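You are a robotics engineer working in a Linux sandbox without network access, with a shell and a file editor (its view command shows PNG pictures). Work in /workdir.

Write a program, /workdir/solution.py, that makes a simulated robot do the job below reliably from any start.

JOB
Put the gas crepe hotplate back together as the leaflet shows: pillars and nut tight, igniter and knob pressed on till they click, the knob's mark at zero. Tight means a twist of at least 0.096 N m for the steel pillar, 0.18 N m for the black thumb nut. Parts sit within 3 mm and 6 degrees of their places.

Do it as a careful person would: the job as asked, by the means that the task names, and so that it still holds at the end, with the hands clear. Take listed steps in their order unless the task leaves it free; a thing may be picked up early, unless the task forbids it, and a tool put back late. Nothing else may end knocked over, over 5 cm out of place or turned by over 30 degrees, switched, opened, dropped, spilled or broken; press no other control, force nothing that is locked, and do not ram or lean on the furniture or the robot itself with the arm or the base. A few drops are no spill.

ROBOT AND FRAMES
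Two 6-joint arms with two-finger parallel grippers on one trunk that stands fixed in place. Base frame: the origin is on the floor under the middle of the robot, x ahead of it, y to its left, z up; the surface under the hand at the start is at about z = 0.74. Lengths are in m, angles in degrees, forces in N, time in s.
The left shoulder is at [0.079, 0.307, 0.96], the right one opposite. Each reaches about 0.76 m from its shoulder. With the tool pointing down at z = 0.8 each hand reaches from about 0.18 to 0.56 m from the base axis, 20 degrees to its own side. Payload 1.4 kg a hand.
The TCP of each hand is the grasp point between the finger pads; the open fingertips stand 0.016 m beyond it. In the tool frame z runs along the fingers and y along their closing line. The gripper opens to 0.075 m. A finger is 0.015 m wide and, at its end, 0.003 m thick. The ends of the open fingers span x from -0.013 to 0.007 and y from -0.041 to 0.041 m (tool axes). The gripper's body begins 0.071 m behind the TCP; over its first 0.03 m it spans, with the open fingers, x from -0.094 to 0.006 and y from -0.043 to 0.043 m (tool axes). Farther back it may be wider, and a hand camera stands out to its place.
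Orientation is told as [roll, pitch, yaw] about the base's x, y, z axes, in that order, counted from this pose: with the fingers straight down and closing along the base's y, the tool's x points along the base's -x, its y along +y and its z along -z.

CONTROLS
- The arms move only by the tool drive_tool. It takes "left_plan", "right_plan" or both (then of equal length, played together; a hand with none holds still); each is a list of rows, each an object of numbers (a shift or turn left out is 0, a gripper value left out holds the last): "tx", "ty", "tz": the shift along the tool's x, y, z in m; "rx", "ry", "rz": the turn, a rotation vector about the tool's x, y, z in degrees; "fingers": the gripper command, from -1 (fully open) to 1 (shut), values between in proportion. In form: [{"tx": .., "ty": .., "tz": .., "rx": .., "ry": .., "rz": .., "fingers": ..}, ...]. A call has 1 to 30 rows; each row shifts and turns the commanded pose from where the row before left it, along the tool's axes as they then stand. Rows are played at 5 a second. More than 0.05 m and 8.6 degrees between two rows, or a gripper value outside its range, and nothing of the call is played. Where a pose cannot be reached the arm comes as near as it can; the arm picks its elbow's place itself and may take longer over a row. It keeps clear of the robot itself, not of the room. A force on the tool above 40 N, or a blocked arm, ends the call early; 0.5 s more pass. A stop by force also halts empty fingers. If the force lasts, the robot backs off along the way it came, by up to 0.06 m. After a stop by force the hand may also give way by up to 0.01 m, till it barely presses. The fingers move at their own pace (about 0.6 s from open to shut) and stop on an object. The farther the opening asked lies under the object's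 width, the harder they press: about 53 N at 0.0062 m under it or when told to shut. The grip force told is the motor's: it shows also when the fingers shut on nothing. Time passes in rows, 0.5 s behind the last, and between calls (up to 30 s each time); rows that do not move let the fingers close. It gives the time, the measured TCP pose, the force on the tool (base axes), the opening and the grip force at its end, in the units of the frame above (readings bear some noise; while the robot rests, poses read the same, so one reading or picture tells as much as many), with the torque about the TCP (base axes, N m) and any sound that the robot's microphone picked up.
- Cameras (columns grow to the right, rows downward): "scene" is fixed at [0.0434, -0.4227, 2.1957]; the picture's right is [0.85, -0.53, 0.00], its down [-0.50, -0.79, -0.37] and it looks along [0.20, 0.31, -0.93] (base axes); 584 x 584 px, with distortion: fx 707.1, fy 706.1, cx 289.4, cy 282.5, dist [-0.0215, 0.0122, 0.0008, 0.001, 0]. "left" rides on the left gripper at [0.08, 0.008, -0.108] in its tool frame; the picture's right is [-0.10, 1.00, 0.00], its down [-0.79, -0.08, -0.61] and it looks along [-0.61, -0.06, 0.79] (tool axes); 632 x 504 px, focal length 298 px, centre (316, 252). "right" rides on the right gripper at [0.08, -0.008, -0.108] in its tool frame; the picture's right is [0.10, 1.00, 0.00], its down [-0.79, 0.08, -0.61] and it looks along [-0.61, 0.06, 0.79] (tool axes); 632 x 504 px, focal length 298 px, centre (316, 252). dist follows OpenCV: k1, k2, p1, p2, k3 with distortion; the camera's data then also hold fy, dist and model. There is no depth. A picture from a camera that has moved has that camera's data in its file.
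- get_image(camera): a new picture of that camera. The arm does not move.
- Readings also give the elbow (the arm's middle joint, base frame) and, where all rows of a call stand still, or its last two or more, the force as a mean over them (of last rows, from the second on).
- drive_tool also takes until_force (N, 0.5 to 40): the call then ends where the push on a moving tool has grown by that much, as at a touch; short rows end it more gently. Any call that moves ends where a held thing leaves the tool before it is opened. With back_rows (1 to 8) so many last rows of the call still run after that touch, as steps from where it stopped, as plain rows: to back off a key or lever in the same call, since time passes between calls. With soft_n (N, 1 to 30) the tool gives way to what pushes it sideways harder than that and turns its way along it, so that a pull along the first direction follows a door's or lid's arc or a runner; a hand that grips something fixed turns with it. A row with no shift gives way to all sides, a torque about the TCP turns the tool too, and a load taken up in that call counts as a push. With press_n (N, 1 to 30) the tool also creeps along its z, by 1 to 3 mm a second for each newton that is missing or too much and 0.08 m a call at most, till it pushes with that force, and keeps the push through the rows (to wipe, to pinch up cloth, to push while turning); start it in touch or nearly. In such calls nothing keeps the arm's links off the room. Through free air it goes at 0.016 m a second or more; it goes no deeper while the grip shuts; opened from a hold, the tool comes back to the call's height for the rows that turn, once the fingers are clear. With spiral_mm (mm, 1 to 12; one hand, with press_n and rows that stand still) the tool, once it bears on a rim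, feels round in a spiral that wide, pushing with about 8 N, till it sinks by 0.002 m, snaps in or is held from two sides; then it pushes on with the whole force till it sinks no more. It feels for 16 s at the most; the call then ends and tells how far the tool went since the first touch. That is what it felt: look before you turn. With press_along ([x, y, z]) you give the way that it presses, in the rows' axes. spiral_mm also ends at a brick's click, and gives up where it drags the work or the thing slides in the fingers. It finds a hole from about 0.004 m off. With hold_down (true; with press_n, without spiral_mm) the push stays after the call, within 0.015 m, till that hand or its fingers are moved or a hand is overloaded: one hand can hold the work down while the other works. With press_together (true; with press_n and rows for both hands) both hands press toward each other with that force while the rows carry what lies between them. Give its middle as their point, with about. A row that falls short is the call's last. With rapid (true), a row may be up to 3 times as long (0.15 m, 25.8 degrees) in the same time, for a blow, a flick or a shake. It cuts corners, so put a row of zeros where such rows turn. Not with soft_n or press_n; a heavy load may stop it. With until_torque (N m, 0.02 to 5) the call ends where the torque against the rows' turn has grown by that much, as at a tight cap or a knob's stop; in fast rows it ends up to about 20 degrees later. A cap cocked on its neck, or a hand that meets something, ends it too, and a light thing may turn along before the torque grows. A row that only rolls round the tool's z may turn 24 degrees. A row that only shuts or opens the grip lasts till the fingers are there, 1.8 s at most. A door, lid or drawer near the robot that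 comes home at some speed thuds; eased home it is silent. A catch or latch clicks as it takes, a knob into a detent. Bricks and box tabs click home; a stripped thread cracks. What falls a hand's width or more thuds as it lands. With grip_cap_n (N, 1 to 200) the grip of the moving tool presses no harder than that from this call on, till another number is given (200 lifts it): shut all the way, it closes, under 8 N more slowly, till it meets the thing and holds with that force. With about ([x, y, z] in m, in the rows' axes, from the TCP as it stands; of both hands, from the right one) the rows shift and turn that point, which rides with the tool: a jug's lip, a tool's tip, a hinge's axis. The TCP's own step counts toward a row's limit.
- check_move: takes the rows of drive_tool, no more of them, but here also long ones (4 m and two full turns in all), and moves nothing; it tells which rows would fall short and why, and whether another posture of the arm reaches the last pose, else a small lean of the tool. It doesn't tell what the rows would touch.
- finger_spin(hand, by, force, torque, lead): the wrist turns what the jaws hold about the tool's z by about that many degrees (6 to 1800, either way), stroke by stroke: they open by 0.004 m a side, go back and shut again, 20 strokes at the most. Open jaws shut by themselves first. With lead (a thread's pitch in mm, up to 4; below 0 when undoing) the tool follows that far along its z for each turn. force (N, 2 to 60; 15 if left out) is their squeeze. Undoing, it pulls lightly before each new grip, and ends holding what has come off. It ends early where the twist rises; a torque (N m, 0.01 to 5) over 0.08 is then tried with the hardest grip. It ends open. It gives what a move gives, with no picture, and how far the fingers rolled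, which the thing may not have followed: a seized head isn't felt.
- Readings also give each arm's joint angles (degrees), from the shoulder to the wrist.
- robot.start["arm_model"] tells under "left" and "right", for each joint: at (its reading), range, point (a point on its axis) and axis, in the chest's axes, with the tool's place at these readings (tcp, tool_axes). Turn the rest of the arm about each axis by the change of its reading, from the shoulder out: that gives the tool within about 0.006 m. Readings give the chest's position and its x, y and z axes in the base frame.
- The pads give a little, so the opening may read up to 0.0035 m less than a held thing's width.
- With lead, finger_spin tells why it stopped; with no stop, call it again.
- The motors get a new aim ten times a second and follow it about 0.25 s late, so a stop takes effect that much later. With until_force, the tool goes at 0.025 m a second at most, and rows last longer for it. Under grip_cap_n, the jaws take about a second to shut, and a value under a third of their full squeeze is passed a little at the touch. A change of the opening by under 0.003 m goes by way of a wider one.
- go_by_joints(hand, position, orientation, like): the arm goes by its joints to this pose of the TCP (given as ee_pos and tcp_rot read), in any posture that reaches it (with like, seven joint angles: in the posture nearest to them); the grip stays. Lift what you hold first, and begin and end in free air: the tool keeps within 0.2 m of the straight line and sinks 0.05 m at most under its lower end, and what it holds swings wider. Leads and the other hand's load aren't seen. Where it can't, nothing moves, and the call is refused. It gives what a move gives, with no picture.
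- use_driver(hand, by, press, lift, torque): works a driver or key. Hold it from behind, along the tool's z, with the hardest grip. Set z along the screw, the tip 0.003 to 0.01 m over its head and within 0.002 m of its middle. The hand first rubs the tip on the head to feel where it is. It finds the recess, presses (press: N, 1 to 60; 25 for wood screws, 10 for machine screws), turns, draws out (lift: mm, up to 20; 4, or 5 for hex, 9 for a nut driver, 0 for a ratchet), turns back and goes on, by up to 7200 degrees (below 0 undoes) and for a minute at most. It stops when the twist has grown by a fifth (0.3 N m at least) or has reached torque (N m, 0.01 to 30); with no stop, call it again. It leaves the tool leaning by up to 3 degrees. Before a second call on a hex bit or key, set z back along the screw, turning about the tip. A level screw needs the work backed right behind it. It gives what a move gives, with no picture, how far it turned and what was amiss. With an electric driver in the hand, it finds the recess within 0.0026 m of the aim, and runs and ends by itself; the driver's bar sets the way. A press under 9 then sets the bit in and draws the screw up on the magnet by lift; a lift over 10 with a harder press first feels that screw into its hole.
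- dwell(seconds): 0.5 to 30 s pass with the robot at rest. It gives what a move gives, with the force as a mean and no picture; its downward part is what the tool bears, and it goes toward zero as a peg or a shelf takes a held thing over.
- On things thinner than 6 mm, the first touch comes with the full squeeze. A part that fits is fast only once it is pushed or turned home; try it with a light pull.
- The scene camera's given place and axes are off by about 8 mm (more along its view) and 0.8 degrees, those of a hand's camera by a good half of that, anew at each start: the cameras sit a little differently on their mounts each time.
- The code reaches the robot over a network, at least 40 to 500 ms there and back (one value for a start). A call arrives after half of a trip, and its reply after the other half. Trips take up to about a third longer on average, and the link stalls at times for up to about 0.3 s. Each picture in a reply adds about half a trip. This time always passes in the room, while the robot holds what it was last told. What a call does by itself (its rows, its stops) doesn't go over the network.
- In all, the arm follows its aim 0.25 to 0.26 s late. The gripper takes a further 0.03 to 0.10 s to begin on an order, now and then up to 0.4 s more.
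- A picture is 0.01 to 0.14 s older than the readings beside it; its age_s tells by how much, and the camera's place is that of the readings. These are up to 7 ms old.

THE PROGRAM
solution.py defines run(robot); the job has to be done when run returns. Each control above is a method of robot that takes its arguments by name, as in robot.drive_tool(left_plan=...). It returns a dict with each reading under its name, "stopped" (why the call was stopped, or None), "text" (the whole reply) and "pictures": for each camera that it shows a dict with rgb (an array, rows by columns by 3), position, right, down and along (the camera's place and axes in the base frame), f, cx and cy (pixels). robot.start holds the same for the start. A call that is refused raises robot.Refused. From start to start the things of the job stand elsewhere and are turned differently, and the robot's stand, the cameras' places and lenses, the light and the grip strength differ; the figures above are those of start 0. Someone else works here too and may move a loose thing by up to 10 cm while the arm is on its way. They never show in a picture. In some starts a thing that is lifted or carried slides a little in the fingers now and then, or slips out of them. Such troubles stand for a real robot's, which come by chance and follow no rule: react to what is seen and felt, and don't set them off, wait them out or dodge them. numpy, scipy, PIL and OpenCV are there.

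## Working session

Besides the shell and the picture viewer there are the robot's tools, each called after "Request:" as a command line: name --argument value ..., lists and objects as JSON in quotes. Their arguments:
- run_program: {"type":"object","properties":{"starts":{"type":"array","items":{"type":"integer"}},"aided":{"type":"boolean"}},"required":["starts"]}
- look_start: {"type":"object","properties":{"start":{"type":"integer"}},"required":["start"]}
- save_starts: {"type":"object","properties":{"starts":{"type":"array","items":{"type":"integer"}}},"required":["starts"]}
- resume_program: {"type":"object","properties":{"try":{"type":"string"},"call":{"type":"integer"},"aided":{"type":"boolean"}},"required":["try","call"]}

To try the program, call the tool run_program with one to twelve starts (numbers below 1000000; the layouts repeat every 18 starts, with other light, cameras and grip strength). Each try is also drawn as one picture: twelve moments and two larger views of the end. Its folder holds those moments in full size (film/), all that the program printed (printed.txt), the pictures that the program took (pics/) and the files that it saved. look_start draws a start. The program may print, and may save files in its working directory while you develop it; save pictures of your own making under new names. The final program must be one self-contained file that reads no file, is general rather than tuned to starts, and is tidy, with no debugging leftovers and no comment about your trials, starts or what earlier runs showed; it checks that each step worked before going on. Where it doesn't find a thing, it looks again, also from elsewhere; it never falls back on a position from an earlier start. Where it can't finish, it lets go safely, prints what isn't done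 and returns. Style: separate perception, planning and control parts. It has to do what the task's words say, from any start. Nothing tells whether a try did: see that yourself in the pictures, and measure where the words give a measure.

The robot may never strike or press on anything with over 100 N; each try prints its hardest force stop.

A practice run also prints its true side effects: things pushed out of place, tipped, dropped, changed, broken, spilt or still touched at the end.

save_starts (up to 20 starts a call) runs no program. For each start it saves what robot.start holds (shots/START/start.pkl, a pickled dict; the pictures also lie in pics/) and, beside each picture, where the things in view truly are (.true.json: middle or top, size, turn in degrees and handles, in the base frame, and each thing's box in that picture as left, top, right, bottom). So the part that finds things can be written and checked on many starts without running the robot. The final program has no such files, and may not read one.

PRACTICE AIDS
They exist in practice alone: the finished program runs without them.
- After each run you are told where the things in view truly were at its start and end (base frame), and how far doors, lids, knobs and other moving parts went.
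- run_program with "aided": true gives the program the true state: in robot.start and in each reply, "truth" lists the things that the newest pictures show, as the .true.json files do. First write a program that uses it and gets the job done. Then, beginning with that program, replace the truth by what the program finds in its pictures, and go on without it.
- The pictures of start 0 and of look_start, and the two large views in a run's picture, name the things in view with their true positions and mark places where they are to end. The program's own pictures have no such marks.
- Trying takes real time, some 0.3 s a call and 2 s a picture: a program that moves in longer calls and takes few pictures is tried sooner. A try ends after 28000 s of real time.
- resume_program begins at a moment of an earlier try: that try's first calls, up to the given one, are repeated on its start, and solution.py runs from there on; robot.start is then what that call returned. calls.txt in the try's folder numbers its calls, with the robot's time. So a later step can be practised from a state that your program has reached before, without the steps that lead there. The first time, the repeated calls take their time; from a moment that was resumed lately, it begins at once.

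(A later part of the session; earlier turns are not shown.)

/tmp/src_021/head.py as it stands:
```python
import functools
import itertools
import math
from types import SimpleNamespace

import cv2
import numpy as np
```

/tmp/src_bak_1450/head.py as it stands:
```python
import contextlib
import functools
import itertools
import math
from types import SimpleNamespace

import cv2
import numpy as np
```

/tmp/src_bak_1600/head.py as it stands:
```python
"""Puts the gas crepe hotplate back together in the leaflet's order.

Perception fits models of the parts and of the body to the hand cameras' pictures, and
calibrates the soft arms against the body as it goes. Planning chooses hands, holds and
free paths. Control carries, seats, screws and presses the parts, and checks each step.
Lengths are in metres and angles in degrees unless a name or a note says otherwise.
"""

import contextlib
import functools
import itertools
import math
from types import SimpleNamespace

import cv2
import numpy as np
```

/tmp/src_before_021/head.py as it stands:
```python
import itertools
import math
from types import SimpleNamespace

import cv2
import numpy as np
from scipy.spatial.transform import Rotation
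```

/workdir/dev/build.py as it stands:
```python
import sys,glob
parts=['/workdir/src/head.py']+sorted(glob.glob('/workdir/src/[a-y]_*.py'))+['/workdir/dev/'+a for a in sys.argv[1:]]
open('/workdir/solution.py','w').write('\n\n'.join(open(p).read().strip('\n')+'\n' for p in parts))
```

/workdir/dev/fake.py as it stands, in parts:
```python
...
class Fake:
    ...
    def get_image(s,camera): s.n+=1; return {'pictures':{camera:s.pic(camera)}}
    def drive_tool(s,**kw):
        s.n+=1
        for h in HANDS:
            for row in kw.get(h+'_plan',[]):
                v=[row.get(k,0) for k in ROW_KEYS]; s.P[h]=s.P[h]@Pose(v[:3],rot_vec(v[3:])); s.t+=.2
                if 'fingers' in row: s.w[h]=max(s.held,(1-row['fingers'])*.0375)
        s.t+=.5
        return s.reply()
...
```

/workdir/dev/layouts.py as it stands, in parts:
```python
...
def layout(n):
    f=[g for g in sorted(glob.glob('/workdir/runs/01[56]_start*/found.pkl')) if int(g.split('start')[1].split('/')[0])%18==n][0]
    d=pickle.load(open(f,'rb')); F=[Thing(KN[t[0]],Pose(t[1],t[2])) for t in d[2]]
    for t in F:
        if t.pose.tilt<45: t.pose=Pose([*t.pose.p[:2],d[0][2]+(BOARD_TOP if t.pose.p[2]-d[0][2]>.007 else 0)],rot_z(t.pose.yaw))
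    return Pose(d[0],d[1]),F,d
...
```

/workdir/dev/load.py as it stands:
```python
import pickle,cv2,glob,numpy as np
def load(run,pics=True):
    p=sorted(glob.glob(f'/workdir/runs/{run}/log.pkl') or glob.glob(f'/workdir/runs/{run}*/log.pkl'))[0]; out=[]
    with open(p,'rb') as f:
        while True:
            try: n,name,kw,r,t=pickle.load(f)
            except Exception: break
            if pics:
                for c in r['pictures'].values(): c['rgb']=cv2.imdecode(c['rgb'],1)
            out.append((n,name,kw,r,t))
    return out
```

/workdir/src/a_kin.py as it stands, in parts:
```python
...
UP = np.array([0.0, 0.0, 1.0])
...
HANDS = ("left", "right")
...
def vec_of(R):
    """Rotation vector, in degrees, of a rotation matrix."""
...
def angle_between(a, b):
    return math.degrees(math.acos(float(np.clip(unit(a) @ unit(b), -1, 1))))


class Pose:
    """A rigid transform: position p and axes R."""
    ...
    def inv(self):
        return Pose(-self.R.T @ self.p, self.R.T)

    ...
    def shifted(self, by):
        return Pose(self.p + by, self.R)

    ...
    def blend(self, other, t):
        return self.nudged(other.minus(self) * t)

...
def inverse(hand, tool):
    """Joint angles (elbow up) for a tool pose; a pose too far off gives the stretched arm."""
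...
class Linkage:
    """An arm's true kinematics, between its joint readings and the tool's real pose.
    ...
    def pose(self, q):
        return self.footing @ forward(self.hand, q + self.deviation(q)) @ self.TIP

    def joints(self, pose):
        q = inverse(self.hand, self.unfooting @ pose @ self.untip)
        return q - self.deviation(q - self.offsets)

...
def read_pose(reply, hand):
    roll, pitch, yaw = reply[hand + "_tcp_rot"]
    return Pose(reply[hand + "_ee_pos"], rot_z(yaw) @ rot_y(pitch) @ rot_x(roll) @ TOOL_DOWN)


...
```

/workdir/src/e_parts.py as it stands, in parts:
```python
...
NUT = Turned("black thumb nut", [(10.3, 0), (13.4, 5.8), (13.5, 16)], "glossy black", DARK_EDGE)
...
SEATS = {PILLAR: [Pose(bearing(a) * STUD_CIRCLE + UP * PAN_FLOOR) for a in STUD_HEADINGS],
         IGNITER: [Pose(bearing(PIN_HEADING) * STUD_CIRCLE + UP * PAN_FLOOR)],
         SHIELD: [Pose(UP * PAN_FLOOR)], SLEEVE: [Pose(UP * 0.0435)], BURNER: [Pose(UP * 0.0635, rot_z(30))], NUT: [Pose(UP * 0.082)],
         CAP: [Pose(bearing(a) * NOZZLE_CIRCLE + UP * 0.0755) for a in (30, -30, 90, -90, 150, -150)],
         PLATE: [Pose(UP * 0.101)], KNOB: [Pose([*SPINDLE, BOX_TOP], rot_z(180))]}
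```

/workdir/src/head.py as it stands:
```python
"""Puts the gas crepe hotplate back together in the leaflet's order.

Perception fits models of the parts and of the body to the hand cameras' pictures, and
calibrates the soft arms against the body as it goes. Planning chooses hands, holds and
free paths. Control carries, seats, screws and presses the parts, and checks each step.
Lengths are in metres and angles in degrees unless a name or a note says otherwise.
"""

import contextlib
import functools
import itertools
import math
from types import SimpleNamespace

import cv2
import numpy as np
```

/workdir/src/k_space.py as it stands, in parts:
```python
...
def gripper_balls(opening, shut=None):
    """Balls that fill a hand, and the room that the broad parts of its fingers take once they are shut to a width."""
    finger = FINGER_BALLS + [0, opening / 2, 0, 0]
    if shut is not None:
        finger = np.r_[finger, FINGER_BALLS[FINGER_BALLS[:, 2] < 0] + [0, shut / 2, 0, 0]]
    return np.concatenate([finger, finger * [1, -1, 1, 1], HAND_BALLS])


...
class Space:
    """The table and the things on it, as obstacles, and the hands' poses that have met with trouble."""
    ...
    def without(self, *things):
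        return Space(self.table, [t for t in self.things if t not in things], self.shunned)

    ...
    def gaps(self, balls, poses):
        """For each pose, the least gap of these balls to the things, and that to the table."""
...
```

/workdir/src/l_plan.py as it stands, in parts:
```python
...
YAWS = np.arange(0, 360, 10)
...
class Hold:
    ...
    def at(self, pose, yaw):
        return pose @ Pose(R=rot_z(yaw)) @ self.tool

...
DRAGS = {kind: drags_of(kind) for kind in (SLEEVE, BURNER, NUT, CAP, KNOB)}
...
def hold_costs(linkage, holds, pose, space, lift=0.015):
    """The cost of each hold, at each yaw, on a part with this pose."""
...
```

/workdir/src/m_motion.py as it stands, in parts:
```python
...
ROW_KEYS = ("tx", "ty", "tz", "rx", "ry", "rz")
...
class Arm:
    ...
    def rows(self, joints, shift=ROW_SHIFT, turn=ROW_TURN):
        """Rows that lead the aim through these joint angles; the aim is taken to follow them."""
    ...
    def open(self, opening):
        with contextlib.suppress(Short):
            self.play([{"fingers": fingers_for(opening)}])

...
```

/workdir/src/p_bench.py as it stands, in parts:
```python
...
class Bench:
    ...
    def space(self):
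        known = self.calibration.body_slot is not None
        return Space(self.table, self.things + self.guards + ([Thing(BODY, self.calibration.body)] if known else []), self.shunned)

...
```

Request:
resume_program --try "027_start229" --call 529

```text
start 229: the program ran to its end; ended at 1223 s after 28 calls; force stops 3, the hardest at 40 N; side effects: gg nut is still touched; picture: runs/028_start229/film.png
truly, at the start (base frame, m): hotplate body middle [0.532, -0.088, 0.787], turned -89.0 degrees; blue drip shield middle [0.61, -0.331, 0.749], turned -86.0 degrees; copper sleeve middle [0.466, -0.254, 0.75], turned 33.0 degrees; star burner middle [0.68, -0.549, 0.751], turned -112.0 degrees; brass flame cap middle [0.327, -0.043, 0.748], turned 86.0 degrees; brass flame cap middle [0.341, -0.309, 0.748], turned -78.0 degrees; brass flame cap middle [0.419, -0.321, 0.748], turned -76.0 degrees; brass flame cap middle [0.417, -0.498, 0.748], turned 127.0 degrees; brass flame cap middle [0.494, -0.351, 0.748], turned -91.0 degrees; brass flame cap middle [0.311, -0.116, 0.748], turned -147.0 degrees; baking plate middle [0.581, 0.198, 0.762], turned -95.0 degrees; steel pillar middle [0.429, 0.381, 0.774], turned -40.0 degrees; steel pillar middle [0.356, 0.247, 0.786], turned -94.0 degrees; steel pillar middle [0.4, 0.205, 0.774], turned -165.0 degrees; white igniter middle [0.41, 0.127, 0.769], turned 167.0 degrees; black thumb nut middle [0.78, -0.16, 0.748], turned -25.0 degrees
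truly, at the end (base frame, m): hotplate body middle [0.532, -0.088, 0.787], turned -89.0 degrees; blue drip shield middle [0.552, -0.087, 0.789], turned -25.0 degrees; copper sleeve middle [0.552, -0.087, 0.794], turned 33.0 degrees; star burner middle [0.552, -0.087, 0.814], turned -29.0 degrees; brass flame cap middle [0.327, -0.043, 0.748], turned 86.0 degrees; brass flame cap middle [0.341, -0.309, 0.748], turned -78.0 degrees; brass flame cap middle [0.419, -0.321, 0.748], turned -76.0 degrees; brass flame cap middle [0.417, -0.498, 0.748], turned 127.0 degrees; brass flame cap middle [0.494, -0.351, 0.748], turned -91.0 degrees; brass flame cap middle [0.311, -0.116, 0.748], turned -147.0 degrees; baking plate middle [0.581, 0.198, 0.762], turned -95.0 degrees; steel pillar middle [0.505, -0.172, 0.814], turned 10.0 degrees; steel pillar middle [0.501, -0.004, 0.814], turned -5.0 degrees; steel pillar middle [0.648, -0.085, 0.814], turned 175.0 degrees; white igniter middle [0.455, -0.089, 0.81], turned 137.0 degrees; black thumb nut middle [0.78, -0.159, 0.748], turned -25.0 degrees
2.7, 0.5, -0.5] M [-0.02, 0.05, -0.04] w 0.0 None 
[4.3, 82.5, 0.0, 35.6, 2.3, 47.9, -114.0]
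down 3 [ 781.5 -164.3  835. ] q [   4.2   82.7   35.2    2.1   47.8 -114. ] F [1.2, 0.1, 0.6] M [0.02, 0.01, -0.01] w 0.0 None 
down 6 [ 781.2 -164.   832. ] q [   4.3   83.    35.3    1.7   47.8 -114. ] F [-1.3, 0.0, -0.1] M [0.0, -0.01, 0.03] w 0.0 None 
down 9 [ 781.3 -164.1  828.8] q [   4.3   83.5   35.     1.5   47.8 -114. ] F [-3.6, -1.3, 1.0] M [0.0, -0.02, 0.01] w 0.0 None 
down 12 [ 780.9 -164.4  824.8] q [   4.2   84.    34.8    1.4   47.8 -114. ] F [-9.6, -1.1, 1.8] M [0.03, -0.03, -0.04] w 0.0 None 
down 15 [ 782.  -164.6  822.9] q [   4.2   84.7   34.2    1.    47.9 -114. ] F [-4.0, -0.7, 1.3] M [0.05, -0.06, 0.0] w 0.0 None 
down 18 [ 781.9 -164.3  822. ] q [   4.3   84.8   34.1    1.    47.9 -113.9] F [-0.5, -0.3, 0.4] M [-0.02, 0.01, -0.01] w 0.0 None 
down 21 [ 781.2 -165.   816.3] q [   4.2   85.4   33.9    0.9   47.9 -114. ] F [-1.5, 0.0, 0.8] M [0.02, 0.01, 0.03] w 0.0 None 
down 24 [ 780.3 -165.2  810.8] q [   4.2   85.9   33.9    0.6   47.9 -114. ] F [-4.3, 0.0, 1.4] M [0.03, -0.02, 0.0] w 0.0 None 
down 27 [ 781.3 -164.9  811.4] q [   4.2   86.3   33.4    0.4   47.9 -114. ] F [-4.5, -0.3, 1.1] M [0.02, 0.01, -0.05] w 0.0 None 
down 30 [ 781.1 -165.1  808.5] q [   4.2   86.7   33.3    0.1   47.9 -114. ] F [-5.2, -0.5, 0.3] M [0.03, -0.05, 0.0] w 0.0 None 
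down 33 [ 781.1 -164.8  804.6] q [   4.2   87.4   32.7   -0.    47.9 -114. ] F [-8.2, -0.2, 2.2] M [0.02, -0.08, -0.03] w 0.0 None 
down 36 [ 782.1 -165.2  802.3] q [   4.2   88.4   31.3    0.2   47.9 -114.1] F [-5.5, -0.1, 1.1] M [0.04, -0.03, -0.01] w 0.0 None 
down 39 [ 782.5 -165.2  800.4] q [   4.2   88.9   30.8   -0.2   47.8 -114.1] F [-5.1, 0.5, 1.2] M [-0.02, -0.06, 0.01] w 0.0 None 
down 42 [ 781.7 -165.1  796.6] q [   4.2   89.2   30.9   -0.4   47.8 -114. ] F [-4.6, -1.0, 1.5] M [-0.01, -0.07, -0.01] w 0.0 None 
down 45 [ 782.3 -165.3  794.7] q [   4.2   90.    30.    -0.4   47.8 -114.1] F [-3.9, -0.1, 0.9] M [0.01, -0.05, 0.0] w 0.0 None 
down 48 [ 780.1 -164.8  786.9] q [   4.2   90.4   30.3   -0.4   47.9 -114. ] F [-9.2, -1.0, 2.8] M [-0.03, -0.05, 0.01] w 0.0 None 
down 51 [ 778.8 -164.9  784. ] q [   4.2   90.2   31.4   -1.3   47.8 -114.1] F [-26.8, -2.3, 6.9] M [-0.01, 0.03, -0.06] w 0.0 None 
down 54 [ 775.5 -164.6  772.1] q [   4.2   91.1   31.8   -1.8   47.7 -114.4] F [13.9, 0.5, -6.1] M [0.04, 0.0, 0.05] w 0.0 stopped in row 2 (right hand): the force on the tool passed
```

```bash
cd /workdir; head -c 700 runs/028_start229/printed.txt; echo; tail -c 500 runs/028_start229/printed.txt; ls runs/028_start229/pics; for f in runs/02[3-6]*/trace.txt; do awk -v f=$f '/ drag cost/{d=1; l=$0} d&&/ down /{split(f,a,"/"); print a[2], substr(l,index(l,"==")+3,75), "|", substr($0,index($0,"down")); d=0} d&&/!!/{split(f,a,"/"); print a[2], substr(l,index(l,"==")+3,75), "|", substr($0,1,120); d=0}' $f; done | cut -c1-215 | tail -42
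```

```text
start [ 780.7 -164.4  834.6] q [   4.2   82.4   35.6    2.3   47.8 -114. ] F [2.7, 0.5, -0.5] M [-0.02, 0.05, -0.04] w 0.0 None 
[4.3, 82.5, 0.0, 35.6, 2.3, 47.9, -114.0]
down 3 [ 781.5 -164.3  835. ] q [   4.2   82.7   35.2    2.1   47.8 -114. ] F [1.2, 0.1, 0.6] M [0.02, 0.01, -0.01] w 0.0 None 
down 6 [ 781.2 -164.   832. ] q [   4.3   83.    35.3    1.7   47.8 -114. ] F [-1.3, 0.0, -0.1] M [0.0, -0.01, 0.03] w 0.0 None 
down 9 [ 781.3 -164.1  828.8] q [   4.3   83.5   35.     1.5   47.8 -114. ] F [-3.6, -1.3, 1.0] M [0.0, -0.02, 0.01] w 0.0 None 
down 12 [ 780.9 -164.4  824.8] q [   4.2   84.    34.8    1.4   47.8 -114. ] F [-9.6, -1.1, 1.8] M [0.03, -0.03, -0.04] w 0.0 None 
down 15 [ 7
-3.9, -0.1, 0.9] M [0.01, -0.05, 0.0] w 0.0 None 
down 48 [ 780.1 -164.8  786.9] q [   4.2   90.4   30.3   -0.4   47.9 -114. ] F [-9.2, -1.0, 2.8] M [-0.03, -0.05, 0.01] w 0.0 None 
down 51 [ 778.8 -164.9  784. ] q [   4.2   90.2   31.4   -1.3   47.8 -114.1] F [-26.8, -2.3, 6.9] M [-0.01, 0.03, -0.06] w 0.0 None 
down 54 [ 775.5 -164.6  772.1] q [   4.2   91.1   31.8   -1.8   47.7 -114.4] F [13.9, 0.5, -6.1] M [0.04, 0.0, 0.05] w 0.0 stopped in row 2 (right hand): the force on the tool passed  
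591_right.json
591_right.png
592_scene.json
592_scene.png
597_right.json
597_right.png
598_scene.json
598_scene.png
603_right.json
603_right.png
604_scene.json
604_scene.png
609_right.json
609_right.png
610_scene.json
610_scene.png
613_right.json
613_right.png
614_scene.json
614_scene.png
023_start183 copper sleeve right False drag cost 9.8 lean 57/57 [753.2 -53.9 740.7] [701 | down [ 0.5 -0.9  0.1  0.  -0.1 -0.1] q [16.1 87.1 32.6  2.6 88.1 84.3] 
023_start183 copper sleeve right False drag cost 9.5 lean 53/53 [736.8 -58.8 740.7] [685 | down [ 1.4  0.2  2.8  0.2 -0.3 -0. ] q [16.1 80.8 41.8  3.4 88.2 84. ] 
023_start183 copper sleeve right False drag cost 9.6 lean 52/52 [738.7 -53.8 741.4] [687 | 536 1295s !! a copper sleeve is not where it was 
023_start192 brass flame cap left False drag cost 9.9 lean 48/48 [723.1  66.5 739.5] [69 | down [-0.   0.3 -0.5 -0.2 -0.   0.1] q [ 21.6  80.1  41.1  13.8  83.8 -97.3] 
023_start192 brass flame cap left False drag cost 9.9 lean 48/48 [725.   66.1 739.5] [69 | down [-0.6 -0.8  1.2 -0.2 -0.  -0.1] q [ 21.7  80.2  40.4  14.4  83.6 -97.4] 
023_start192 brass flame cap left False drag cost 9.9 lean 48/48 [725.3  66.1 739.5] [69 | down [-0.1 -0.6 -0.8  0.1  0.  -0.1] q [ 21.7  80.9  39.3  15.   83.8 -97.5] 
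023_start192 brass flame cap left False drag cost 9.9 lean 48/48 [725.5  65.8 739.5] [69 | down [ 0.1  0.4 -0.3 -0.1 -0.1 -0. ] q [ 21.7  81.3  38.4  15.3  83.8 -97.3] 
023_start192 brass flame cap left False drag cost 9.9 lean 48/48 [725.8  65.6 739.5] [69 | down [ 0.1  0.   1.3 -0.  -0.1 -0.1] q [ 21.6  81.3  38.   15.6  83.7 -97.5] 
023_start192 brass flame cap left False drag cost 10.0 lean 48/48 [727.1  65.  739.5] [6 | down [ 0.4 -0.5  0.1 -0.3 -0.4 -0.1] q [ 21.7  81.9  37.4  15.3  83.6 -97.4] 
023_start192 brass flame cap left False drag cost 10.0 lean 53/53 [729.6  63.1 739.5] [7 | down [-0.2 -0.6  1.5 -0.1 -0.1  0. ] q [ 24.2  81.8  41.4   6.7  93.4 -89.1] 
023_start193 black thumb nut right False drag cost 11.4 lean 63/63 [ 774.  -169.4  742.8 | down [ 0.4  0.2  0.7  0.1 -0.1  0. ] q [   3.4   85.5   39.7   -4.    46.8 -114.7] 
023_start193 black thumb nut right False drag cost 10.8 lean 53/53 [ 760.7 -169.7  742.8 | down [ 0.1  0.7  1.8 -0.1 -0.4  0. ] q [ 3.8 80.6 43.3 -1.  74.5 80.8] 
023_start193 black thumb nut right False drag cost 9.6 lean 48/48 [ 753.5 -170.7  743.7] | 485 1352s !! the right arm stopped: stopped in row 6 (right hand): the force on the tool passed its limit at 40 N (the r
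023_start193 black thumb nut right False drag cost 11.5 lean 53/53 [ 761.9 -169.8  744.  | down [-0.2 -0.9  0.4 -0.2  0.3 -0.2] q [ 3.7 80.9 42.7 -0.1 74.6 80.8] 
023_start195 copper sleeve right False drag cost 9.8 lean 63/63 [ 795.3 -135.1  740.9] [ | down [-0.7  0.3 -2.6  0.   0.3  0.1] q [ 12.3  85.7  40.5 -10.   73.8 -99.8] 
023_start196 copper sleeve right False drag cost 9.6 lean 57/57 [ 795.8 -288.2  740.2] [ | down [-1.7  0.7 -2.4 -0.   0.2  0. ] q [-0.6 83.  41.5 -1.3 97.3 95.1] 
024_start201 copper sleeve right False drag cost 12.7 lean 65/65 [755.3 -56.3 740.5] [71 | down [-0.2 -0.2 -1.3 -0.1  0.   0.1] q [  16.6   88.8   35.6   -5.7   61.1 -109.3] 
024_start210 brass flame cap left False drag cost 11.9 lean 57/57 [725.4  65.  740.5] [6 | down [ 0.8 -0.5  1.3  0.1 -0.1 -0.1] q [ 26.1  87.5  33.1   6.  103.4 -82.8] 
024_start210 brass flame cap left False drag cost 10.4 lean 48/48 [702.1  73.6 740.6] [6 | down [ 1.5  0.1  2.9 -0.1 -0.5  0. ] q [ 23.7  79.1  44.8  10.3  92.9 -89.3] 
026_start213 copper sleeve right False drag cost 13.2 lean 65/65 [ 798.7 -133.7  740.2]  | down [ 0.7  0.2  1.8  0.1  0.2 -0.3] q [ 15.2  86.9  39.3 -13.1  85.8 -93. ] 
026_start213 black thumb nut right False drag cost 9.6 lean 57/57 [ 774.2 -210.3  741.8] | down [ 1.   0.2  0.1  0.1 -0.2  0.2] q [ 11.2  82.   45.   -6.5  90.7 -90.7] 
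026_start214 copper sleeve right False drag cost 10.7 lean 63/63 [ 797.1 -287.5  740.4]  | down [ 0.8 -0.1 -0.1  0.2 -0.2  0.1] q [-0.8 88.6 35.7 -7.3 97.5 94.4] 
026_start219 copper sleeve right False drag cost 13.0 lean 65/65 [754.  -55.1 740.6] [71 | down [-0.1  0.  -2.1  0.  -0.   0.1] q [  16.5   89.4   34.6   -5.4   60.9 -109.6] 
```

View /workdir/runs/028_start229/film.png

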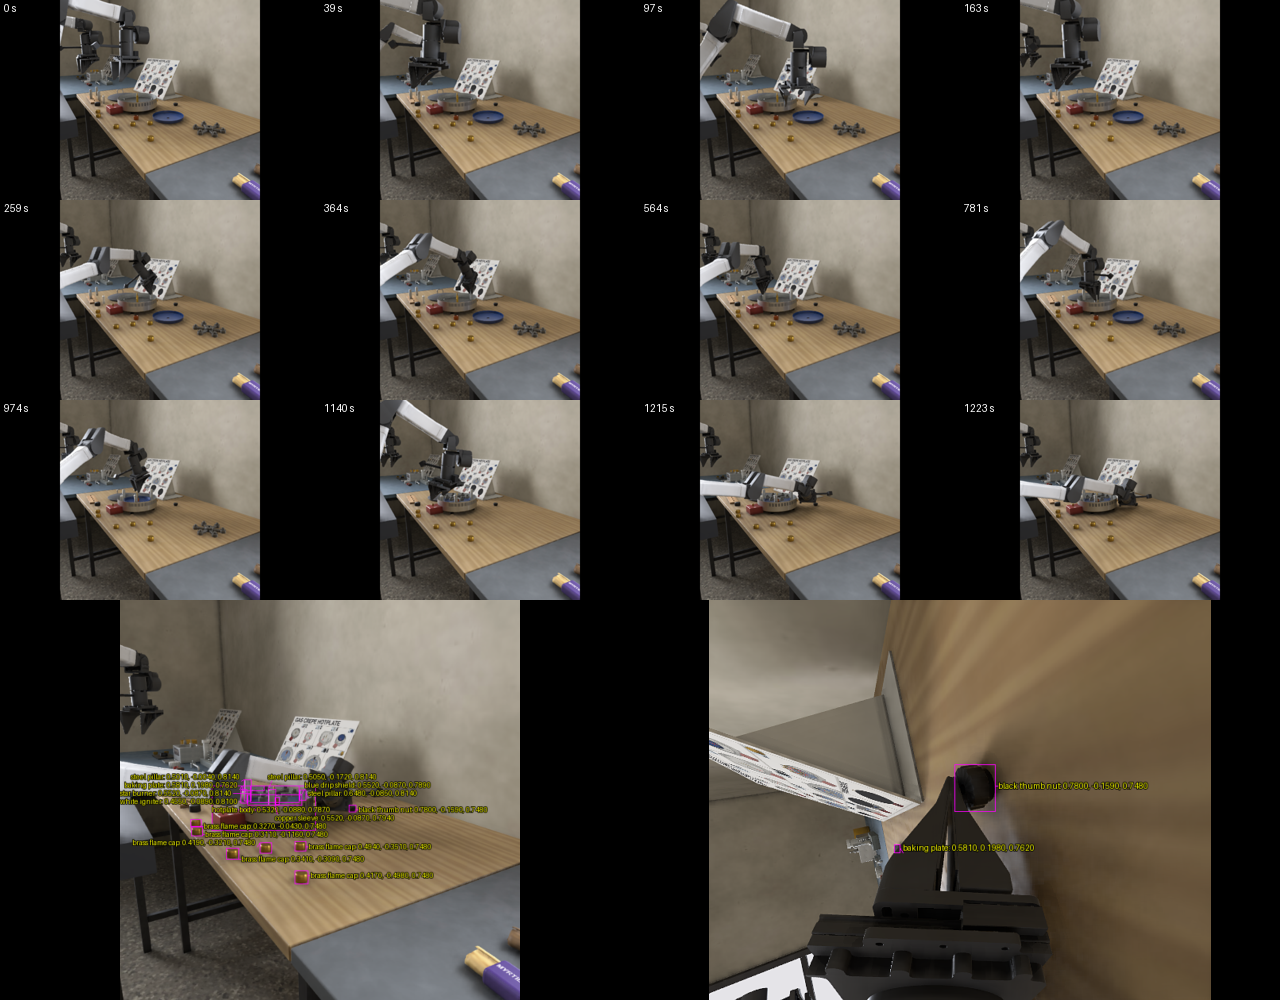

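```bash
cd /workdir; cat > dev/probe.py <<'EOF'
np.set_printoptions(precision=1,suppress=True,linewidth=200)
def dbg(*a,**k): pass
def run(robot):
    r=robot.start; h='right'; f=open('trace.txt','w')
    def show(tag,r):
        P=read_pose(r,h); print(tag,P.p*1000,'q',inverse(h,P)[:4],'F',r[h+'_wrist_force'],'STOP' if r['stopped'] else '',[r[k] for k in r if 'reach' in k] or '',file=f,flush=True); return P
    P0=show('start',r); S=SimpleNamespace(aim=P0)
    def go(tag,off,n=1,rest=2):
        goal=P0.shifted(np.array(off)/1000); rows=[]
        for k in range(n):
            nxt=S.aim.blend(goal,1/(n-k)); st=S.aim.inv()@nxt; S.aim=nxt
            rows.append(dict(zip(ROW_KEYS,map(float,np.r_[st.p,vec_of(st.R)]))))
        r=robot.drive_tool(right_plan=rows+[{}]*rest); P=show('%s %s aimq %s'%(tag,off,inverse(h,goal)[1:4]),r)
        if r['stopped']: S.aim=P; print(r['text'][:600],file=f)
        return r['stopped']
    for tag,dx,dy in (('beside',4,-30),('near',-8,-32)):
        go(tag,[dx,dy,0],4); go(tag,[dx,dy,-36],8)
        for z in range(39,61,3):
            if go(tag,[dx,dy,-z]): break
        robot.get_image(camera='right')
        go(tag,[dx-8,dy,0],8)
    go('on',[-4,-1,0],4); go('on',[-4,-1,-36],8)
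    for z in range(39,61,3):
        if go('on',[-4,-1,-z]): break
    robot.get_image(camera='right'); go('up',[-8,0,0],8)
EOF
cd dev; python3 build.py probe.py
```

```text
(no output)
```

Request:
resume_program --try "027_start229" --call 529

```text
start 229: the program ran to its end; ended at 1243 s after 29 calls; force stops 2, the hardest at 40 N; side effects: none; picture: runs/029_start229/film.png
truly, at the start (base frame, m): hotplate body middle [0.532, -0.088, 0.787], turned -89.0 degrees; blue drip shield middle [0.61, -0.331, 0.749], turned -86.0 degrees; copper sleeve middle [0.466, -0.254, 0.75], turned 33.0 degrees; star burner middle [0.68, -0.549, 0.751], turned -112.0 degrees; brass flame cap middle [0.327, -0.043, 0.748], turned 86.0 degrees; brass flame cap middle [0.341, -0.309, 0.748], turned -78.0 degrees; brass flame cap middle [0.419, -0.321, 0.748], turned -76.0 degrees; brass flame cap middle [0.417, -0.498, 0.748], turned 127.0 degrees; brass flame cap middle [0.494, -0.351, 0.748], turned -91.0 degrees; brass flame cap middle [0.311, -0.116, 0.748], turned -147.0 degrees; baking plate middle [0.581, 0.198, 0.762], turned -95.0 degrees; steel pillar middle [0.429, 0.381, 0.774], turned -40.0 degrees; steel pillar middle [0.356, 0.247, 0.786], turned -94.0 degrees; steel pillar middle [0.4, 0.205, 0.774], turned -165.0 degrees; white igniter middle [0.41, 0.127, 0.769], turned 167.0 degrees; black thumb nut middle [0.78, -0.16, 0.748], turned -25.0 degrees
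truly, at the end (base frame, m): hotplate body middle [0.532, -0.088, 0.787], turned -89.0 degrees; blue drip shield middle [0.552, -0.087, 0.789], turned -25.0 degrees; copper sleeve middle [0.552, -0.087, 0.794], turned 33.0 degrees; star burner middle [0.552, -0.087, 0.814], turned -29.0 degrees; brass flame cap middle [0.327, -0.043, 0.748], turned 86.0 degrees; brass flame cap middle [0.341, -0.309, 0.748], turned -78.0 degrees; brass flame cap middle [0.419, -0.321, 0.748], turned -76.0 degrees; brass flame cap middle [0.417, -0.498, 0.748], turned 127.0 degrees; brass flame cap middle [0.494, -0.351, 0.748], turned -91.0 degrees; brass flame cap middle [0.311, -0.116, 0.748], turned -147.0 degrees; baking plate middle [0.581, 0.198, 0.762], turned -95.0 degrees; steel pillar middle [0.505, -0.172, 0.814], turned 10.0 degrees; steel pillar middle [0.501, -0.004, 0.814], turned -5.0 degrees; steel pillar middle [0.648, -0.085, 0.814], turned 175.0 degrees; white igniter middle [0.455, -0.089, 0.81], turned 137.0 degrees; black thumb nut middle [0.781, -0.159, 0.748], turned -24.0 degrees
```

```bash
cd /workdir; cp /tmp/final_027.py solution.py; cat runs/029_start229/trace.txt | cut -c1-330
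```

```text
start [ 780.7 -164.4  834.6] q [ 4.2 82.4 35.6  2.3] F [2.7, 0.5, -0.5]  
beside [4, -30, 0] aimq [84.4 31.2  6.2] [ 783.6 -193.8  832.9] q [ 1.4 83.9 32.3  5.9] F [-10.2, 0.0, 1.8]  
beside [4, -30, -36] aimq [91.  25.9  4.9] [ 770.7 -193.9  766.3] q [ 1.4 90.4 31.4  4.4] F [10.1, 0.2, -3.8] STOP 
time_s: 1203.7
left_ee_pos: [0.2486, 0.4615, 0.9776]
left_tcp_rot: [-0.4, -0.6, 38.9]
left_wrist_force: [0.5, 0.0, 0.7]
left_moment: [-0.02, 0.0, -0.01]
left_width: 0.0747
left_gripper_force: 0.0
left_joint angles: [-40.6, 3.8, 0.0, 101.1, 74.5, 89.6, -1.7]
left_elbow: [0.0891, 0.3246, 1.2238]
right_ee_pos: [0.7707, -0.1939, 0.7663]
right_tcp_rot: [-65.2, -1.0, 141.7]
right_wrist_force: [10.1, 0.2, -3.8]
right_moment: [-0.02, 0.14, -0.02]
right_width: 0.0
right_gripper_force: 0.0
right_joint angles: [1.4, 90.5, 0.0, 31.1, 4.6, 45.3, -116.1]
right_elbow: [0.3429, -0.2907, 0.9586]
right joints a
beside [4, -30, -39] aimq [91.8 25.1  5. ] [ 775.6 -193.9  777.5] q [ 1.3 90.  31.4  2.3] F [10.0, 1.0, -3.8] STOP 
time_s: 1205.3
left_ee_pos: [0.2486, 0.4614, 0.9776]
left_tcp_rot: [-0.4, -0.6, 38.9]
left_wrist_force: [0.4, -0.5, 0.2]
left_mean force: [-0.06, 0.14, 0.06]
left_moment: [-0.01, 0.04, 0.01]
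left_width: 0.0747
left_gripper_force: 0.0
left_joint angles: [-40.6, 3.8, 0.0, 101.1, 74.5, 89.6, -1.7]
left_elbow: [0.0891, 0.3246, 1.2238]
right_ee_pos: [0.7756, -0.1939, 0.7775]
right_tcp_rot: [-66.8, 0.8, 141.8]
right_wrist_force: [10.0, 1.0, -3.8]
right_mean force: [-30.11, -1.15, 6.51]
right_moment: [0.0, 0.09, 0.01]
right_width: 0.0
right_gripper_force: 0.0
right_joint angles: [1.4, 90.0, 0.0, 31.4
beside [-4, -30, 0] aimq [79.9 40.5  1.4] [ 781.9 -193.3  850.4] q [ 1.4 79.7 38.7  1.5] F [6.4, -0.7, -1.8]  
near [-8, -32, 0] aimq [78.2 44.1 -0.4] [ 773.9 -195.5  841.6] q [ 1.3 77.4 44.6 -1.1] F [3.9, -0.3, -0.9]  
near [-8, -32, -36] aimq [83.7 41.2 -3.1] [ 775.  -195.6  816.3] q [ 1.2 81.5 42.9 -4.2] F [-2.0, -0.1, 0.8]  
near [-8, -32, -39] aimq [84.2 40.9 -3.2] [ 776.4 -195.8  813.3] q [ 1.2 82.4 41.9 -4.5] F [-2.6, 0.1, 0.9]  
near [-8, -32, -42] aimq [84.7 40.5 -3.4] [ 776.3 -196.2  810.3] q [ 1.2 82.8 41.6 -4.5] F [4.2, 0.4, -0.7]  
near [-8, -32, -45] aimq [85.2 40.1 -3.5] [ 776.4 -195.8  807.4] q [ 1.2 83.4 41.3 -4.8] F [-4.2, -0.7, 1.1]  
near [-8, -32, -48] aimq [85.8 39.7 -3.6] [ 776.3 -196.   805.2] q [ 1.2 83.7 41.1 -4.8] F [-3.9, -0.6, 0.8]  
near [-8, -32, -51] aimq [86.3 39.2 -3.7] [ 777.6 -196.   802.7] q [ 1.2 84.7 39.8 -4.8] F [-4.3, 0.4, 1.5]  
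near [-8, -32, -54] aimq [86.9 38.8 -3.8] [ 778.7 -196.4  800.6] q [ 1.2 85.6 38.5 -4.5] F [-1.6, 0.3, 0.5]  
near [-8, -32, -57] aimq [87.5 38.3 -3.9] [ 777.6 -196.3  797.2] q [ 1.2 85.7 38.9 -4.7] F [-3.0, 0.1, 1.3]  
near [-8, -32, -60] aimq [88.1 37.7 -4. ] [ 778.7 -196.4  793.9] q [ 1.2 86.8 37.5 -4.8] F [0.3, 0.4, 0.2]  
near [-16, -32, 0] aimq [75.2 50.2 -3.6] [ 765.2 -196.2  840.1] q [ 1.2 74.5 50.8 -4.1] F [3.9, 0.2, -1.2]  
on [-4, -1, 0] aimq [80.4 39.9  0.1] [ 779.  -166.4  853.8] q [ 4.  78.3 41.5 -1.5] F [-3.2, -0.7, 1.1]  
on [-4, -1, -36] aimq [86.1 36.5 -2.3] [ 779.1 -166.2  817.2] q [ 4.1 83.7 38.5 -3.5] F [-1.8, -0.3, 0.3]  
on [-4, -1, -39] aimq [86.6 36.1 -2.4] [ 780.1 -165.6  814.4] q [ 4.1 84.7 37.4 -3.7] F [-4.3, -0.8, 1.0]  
on [-4, -1, -42] aimq [87.2 35.6 -2.5] [ 780.8 -165.5  811.9] q [ 4.1 85.5 36.5 -3.7] F [-4.6, -1.0, 0.5]  
on [-4, -1, -45] aimq [87.8 35.1 -2.6] [ 780.8 -165.9  809.7] q [ 4.1 85.8 36.4 -4. ] F [-4.1, -0.5, 1.6]  
on [-4, -1, -48] aimq [88.4 34.6 -2.6] [ 780.5 -166.1  806.2] q [ 4.1 86.2 36.3 -4.3] F [-3.0, 0.1, 1.8]  
on [-4, -1, -51] aimq [89.  34.  -2.7] [ 781.1 -165.7  802.9] q [ 4.1 87.3 34.9 -3.9] F [-3.6, -0.5, 1.2]  
on [-4, -1, -54] aimq [89.6 33.4 -2.7] [ 781.  -166.2  801.8] q [ 4.1 87.3 35.  -4.1] F [-1.6, 0.0, 0.8]  
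on [-4, -1, -57] aimq [90.3 32.8 -2.7] [ 779.9 -166.3  795.4] q [ 4.1 88.  34.9 -4.4] F [-3.4, -0.7, 1.5]  
on [-4, -1, -60] aimq [90.9 32.1 -2.7] [ 781.5 -166.   794.3] q [ 4.1 89.1 33.2 -4.3] F [-4.6, -0.4, 1.0]  
up [-8, 0, 0] aimq [78.6 43.6 -1.9] [ 770.8 -165.4  838.5] q [ 4.2 77.4 45.2 -2.3] F [3.8, 0.5, -0.4]  
```

```bash
cd /workdir/dev; cat layouts.py | head -30; cat > y3.py <<'EOF'
from layouts import *
import common
b,F,d=layout(13); print(b.p,b.yaw)
nut=[t for t in F if t.kind is NUT][0]; print(nut.pose.p)
nut.pose=Pose([.780,-.160,.74])
def table(space,err,tag):
    L=Linkage('right',np.array(err,float)); holds=DRAGS[NUT]
    C=hold_costs(L,holds,nut.pose,space.without(nut)); rows=[]
    for r,c in zip(*np.nonzero(np.isfinite(C))):
        T=holds[r].at(nut.pose,YAWS[c]); q=L.joints(T)
        g,fl=space.without(nut).gaps(gripper_balls(0.0),[T])
        rows.append((-q[2],'lean %.0f hookcost %.0f yaw %d cost %.1f q %s gap %.1f floor %.1f'%(angle_between(T.R[:,2],-UP),holds[r].cost,YAWS[c],C[r,c],np.round(q,1),g[0]*1e3,fl[0]*1e3)))
    print(tag); [print('  ',x[1]) for x in sorted(rows)[:9]]
err=[0,0,0,0,0,0,0,0,0,0]
table(Space(.74,F),err,'before')
for kind,seats in SEATS.items():
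    if kind is NUT: break
    for t,s in zip([t for t in F if t.kind is kind],seats): t.pose=b@s; t.seat=s
table(Space(.74,F),err,'after')
EOF
python3 y3.py
```

```text
from common import *
import pickle,glob
from lay import things as shot_things
KN={k.name:k for k in set(INVENTORY)}
def layout(n):
    f=[g for g in sorted(glob.glob('/workdir/runs/01[56]_start*/found.pkl')) if int(g.split('start')[1].split('/')[0])%18==n][0]
    d=pickle.load(open(f,'rb')); F=[Thing(KN[t[0]],Pose(t[1],t[2])) for t in d[2]]
    for t in F:
        if t.pose.tilt<45: t.pose=Pose([*t.pose.p[:2],d[0][2]+(BOARD_TOP if t.pose.p[2]-d[0][2]>.007 else 0)],rot_z(t.pose.yaw))
    return Pose(d[0],d[1]),F,d
if __name__=='__main__':
    for n in (1,4,6,10,11,17):
        b,F,d=layout(n); T=shot_things(n); tb=[t for t in T if t['name']=='hotplate body'][0]
        Rt=rot_z(tb['yaw']+90); G=b@Pose(np.r_[tb['centre'][:2],.74]+Rt@[.0185,0,0],Rt).inv()
        print(n,' '.join('%s %.2f[%.0f]'%(f.kind.name.split()[-1][:3],t[3],1000*min([length(G.apply(u['centre'])-f.middle) for u in T if u['name']==f.kind.name],default=-.001)) for f,t in zip(F,d[2])))
[ 0.5446 -0.0929  0.7412] 1.0142976863207875
[ 0.7679 -0.1703  0.7412]
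before
   lean 63 hookcost 4 yaw 0 cost 8.6 q [  9.8  86.6  40.6 -10.6  98.7  94.6] gap 30.0 floor 3.8
   lean 63 hookcost 4 yaw 30 cost 8.6 q [ 10.3  86.4  40.6  -9.5  72.4 -99.1] gap 30.0 floor 3.8
   lean 63 hookcost 4 yaw 20 cost 8.6 q [ 12.9  86.8  40.  -10.5  83.6 -93.1] gap 30.0 floor 3.8
   lean 63 hookcost 4 yaw 350 cost 8.6 q [ 12.4  86.7  39.9  -8.5 109.8 100.8] gap 30.0 floor 3.8
   lean 63 hookcost 0 yaw 30 cost 6.2 q [ 10.4  88.6  36.4  -7.5  72.5 -99.1] gap 30.0 floor 1.8
   lean 63 hookcost 0 yaw 0 cost 6.3 q [ 9.7 88.8 36.2 -8.5 98.6 94.6] gap 30.0 floor 1.8
   lean 60 hookcost 4 yaw 30 cost 7.7 q [  10.4   87.3   35.8   -2.5   73.  -100. ] gap 30.0 floor 9.4
   lean 60 hookcost 4 yaw 0 cost 7.7 q [ 9.7 87.5 35.7 -3.7 98.4 95. ] gap 30.0 floor 9.4
   lean 63 hookcost 0 yaw 350 cost 6.4 q [ 12.3  88.9  35.7  -6.5 109.7 100.7] gap 30.0 floor 1.8
after
   lean 63 hookcost 4 yaw 0 cost 11.2 q [  9.8  86.6  40.6 -10.6  98.7  94.6] gap 1.5 floor 3.8
   lean 63 hookcost 4 yaw 30 cost 8.6 q [ 10.3  86.4  40.6  -9.5  72.4 -99.1] gap 12.5 floor 3.8
   lean 63 hookcost 4 yaw 350 cost 8.7 q [ 12.4  86.7  39.9  -8.5 109.8 100.8] gap 7.3 floor 3.8
   lean 63 hookcost 0 yaw 30 cost 6.2 q [ 10.4  88.6  36.4  -7.5  72.5 -99.1] gap 13.6 floor 1.8
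   lean 63 hookcost 0 yaw 0 cost 6.7 q [ 9.7 88.8 36.2 -8.5 98.6 94.6] gap 5.4 floor 1.8
   lean 60 hookcost 4 yaw 30 cost 7.7 q [  10.4   87.3   35.8   -2.5   73.  -100. ] gap 16.0 floor 9.4
   lean 60 hookcost 4 yaw 0 cost 8.6 q [ 9.7 87.5 35.7 -3.7 98.4 95. ] gap 4.3 floor 9.4
   lean 63 hookcost 0 yaw 350 cost 6.4 q [ 12.3  88.9  35.7  -6.5 109.7 100.7] gap 10.8 floor 1.8
   lean 63 hookcost 0 yaw 20 cost 8.7 q [ 12.9  89.2  35.5  -8.4  83.6 -93.1] gap 2.1 floor 1.8
```

```bash
cd /workdir; sed -n 14,32p src/a_kin.py; grep -h "joints a" -r runs/0*/trace.txt runs/0*/printed.txt 2>/dev/null | head -3 | cut -c1-400; cat dev/load.py; cat > dev/y4.py <<'EOF'
from common import *
import re,collections
seen=collections.Counter()
for run in sorted(glob.glob('/workdir/runs/02[3-6]_*')):
    import pickle
    try: f=open(run+'/log.pkl','rb')
    except OSError: continue
    lo={'left':(99,),'right':(99,)}
    while True:
        try: n,name,kw,r,t=pickle.load(f)
        except Exception: break
        if name!='drive_tool' or 'left_joint angles' not in r: continue
        for h in HANDS:
            q=r[h+'_joint angles']
            if h+'_plan' in kw:
                if q[3]<lo[h][0]: lo[h]=(q[3],q[1],n)
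                if r['stopped'] and 'passed its limit' in r['stopped']: print('   STOP',run[-12:],n,h,q,[(k,r[k]) for k in r if 'joints a' in k])
        for k in r:
            if 'joints a' in k: seen[(k,str(r[k])[:50])]+=1
    if min(lo['left'][0],lo['right'][0])<31.5: print(run[-12:],lo)
print(seen.most_common(12))
EOF
cd dev; timeout 400 python3 y4.py
```

```text
FOREARM_BEND = math.degrees(math.atan2(FOREARM[2], FOREARM[0]))
WRIST_LINK = 0.074
WRIST_TO_TCP = np.array([0.044, 0.0, 0.1664])
MAX_OPENING = 0.075


def rot_x(deg):
    c, s = math.cos(math.radians(deg)), math.sin(math.radians(deg))
    return np.array([[1, 0, 0], [0, c, -s], [0, s, c]])


def rot_y(deg):
    c, s = math.cos(math.radians(deg)), math.sin(math.radians(deg))
    return np.array([[c, 0, s], [0, 1, 0], [-s, 0, c]])


def rot_z(deg):
    c, s = math.cos(math.radians(deg)), math.sin(math.radians(deg))
    return np.array([[c, -s, 0], [s, c, 0], [0, 0, 1]])
right joints a
left joints allow a turn about the tool's z of: [160.0, -80.0]
import pickle,cv2,glob,numpy as np
def load(run,pics=True):
    p=sorted(glob.glob(f'/workdir/runs/{run}/log.pkl') or glob.glob(f'/workdir/runs/{run}*/log.pkl'))[0]; out=[]
    with open(p,'rb') as f:
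        while True:
            try: n,name,kw,r,t=pickle.load(f)
            except Exception: break
            if pics:
                for c in r['pictures'].values(): c['rgb']=cv2.imdecode(c['rgb'],1)
            out.append((n,name,kw,r,t))
    return out
024_start200 {'left': (33.4, 63.2, 312), 'right': (12.1, 78.7, 849)}
024_start201 {'left': (23.9, 68.9, 536), 'right': (32.3, 66.0, 745)}
024_start202 {'left': (31.9, 57.4, 474), 'right': (30.9, 66.3, 558)}
024_start208 {'left': (34.3, 66.0, 96), 'right': (24.8, 71.6, 429)}
026_start212 {'left': (31.0, 66.1, 459), 'right': (31.0, 67.4, 501)}
026_start213 {'left': (32.7, 68.8, 120), 'right': (29.9, 68.6, 707)}
026_start215 {'left': (37.7, 58.6, 208), 'right': (30.8, 61.6, 237)}
026_start218 {'left': (16.6, 77.9, 787), 'right': (29.8, 69.4, 656)}
026_start219 {'left': (31.1, 71.6, 143), 'right': (33.4, 72.9, 370)}
026_start220 {'left': (32.3, 63.4, 470), 'right': (30.7, 74.7, 420)}
[(("left joints allow a turn about the tool's z of", '[120.0, -120.0]'), 683), (("right joints allow a turn about the tool's z of", '[120.0, -120.0]'), 646), (("left joints allow a turn about the tool's z of", '[220.0, -20.0]'), 545), (("right joints allow a turn about the tool's z of", '[110.0, -120.0]'), 510), (("left joints allow a turn about the tool's z of", '[120.0, -110.0]'), 378), (("left joints allow a turn about the tool's z of", '[140.0, -100.0]'), 374), (("left joints allow a turn about the tool's z of", '[20.0, -220.0]'), 366), (("left joints allow a turn about the tool's z of", '[150.0, -90.0]'), 276), (("left joints allow a turn about the tool's z of", '[160.0, -80.0]'), 271), (("left joints allow a turn about the tool's z of", '[130.0, -100.0]'), 262), (("right joints allow a turn about the tool's z of", '[100.0, -140.0]'),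 228), (("left joints allow a turn about the tool's z of", '[80.0, -160.0]'), 215)]
```

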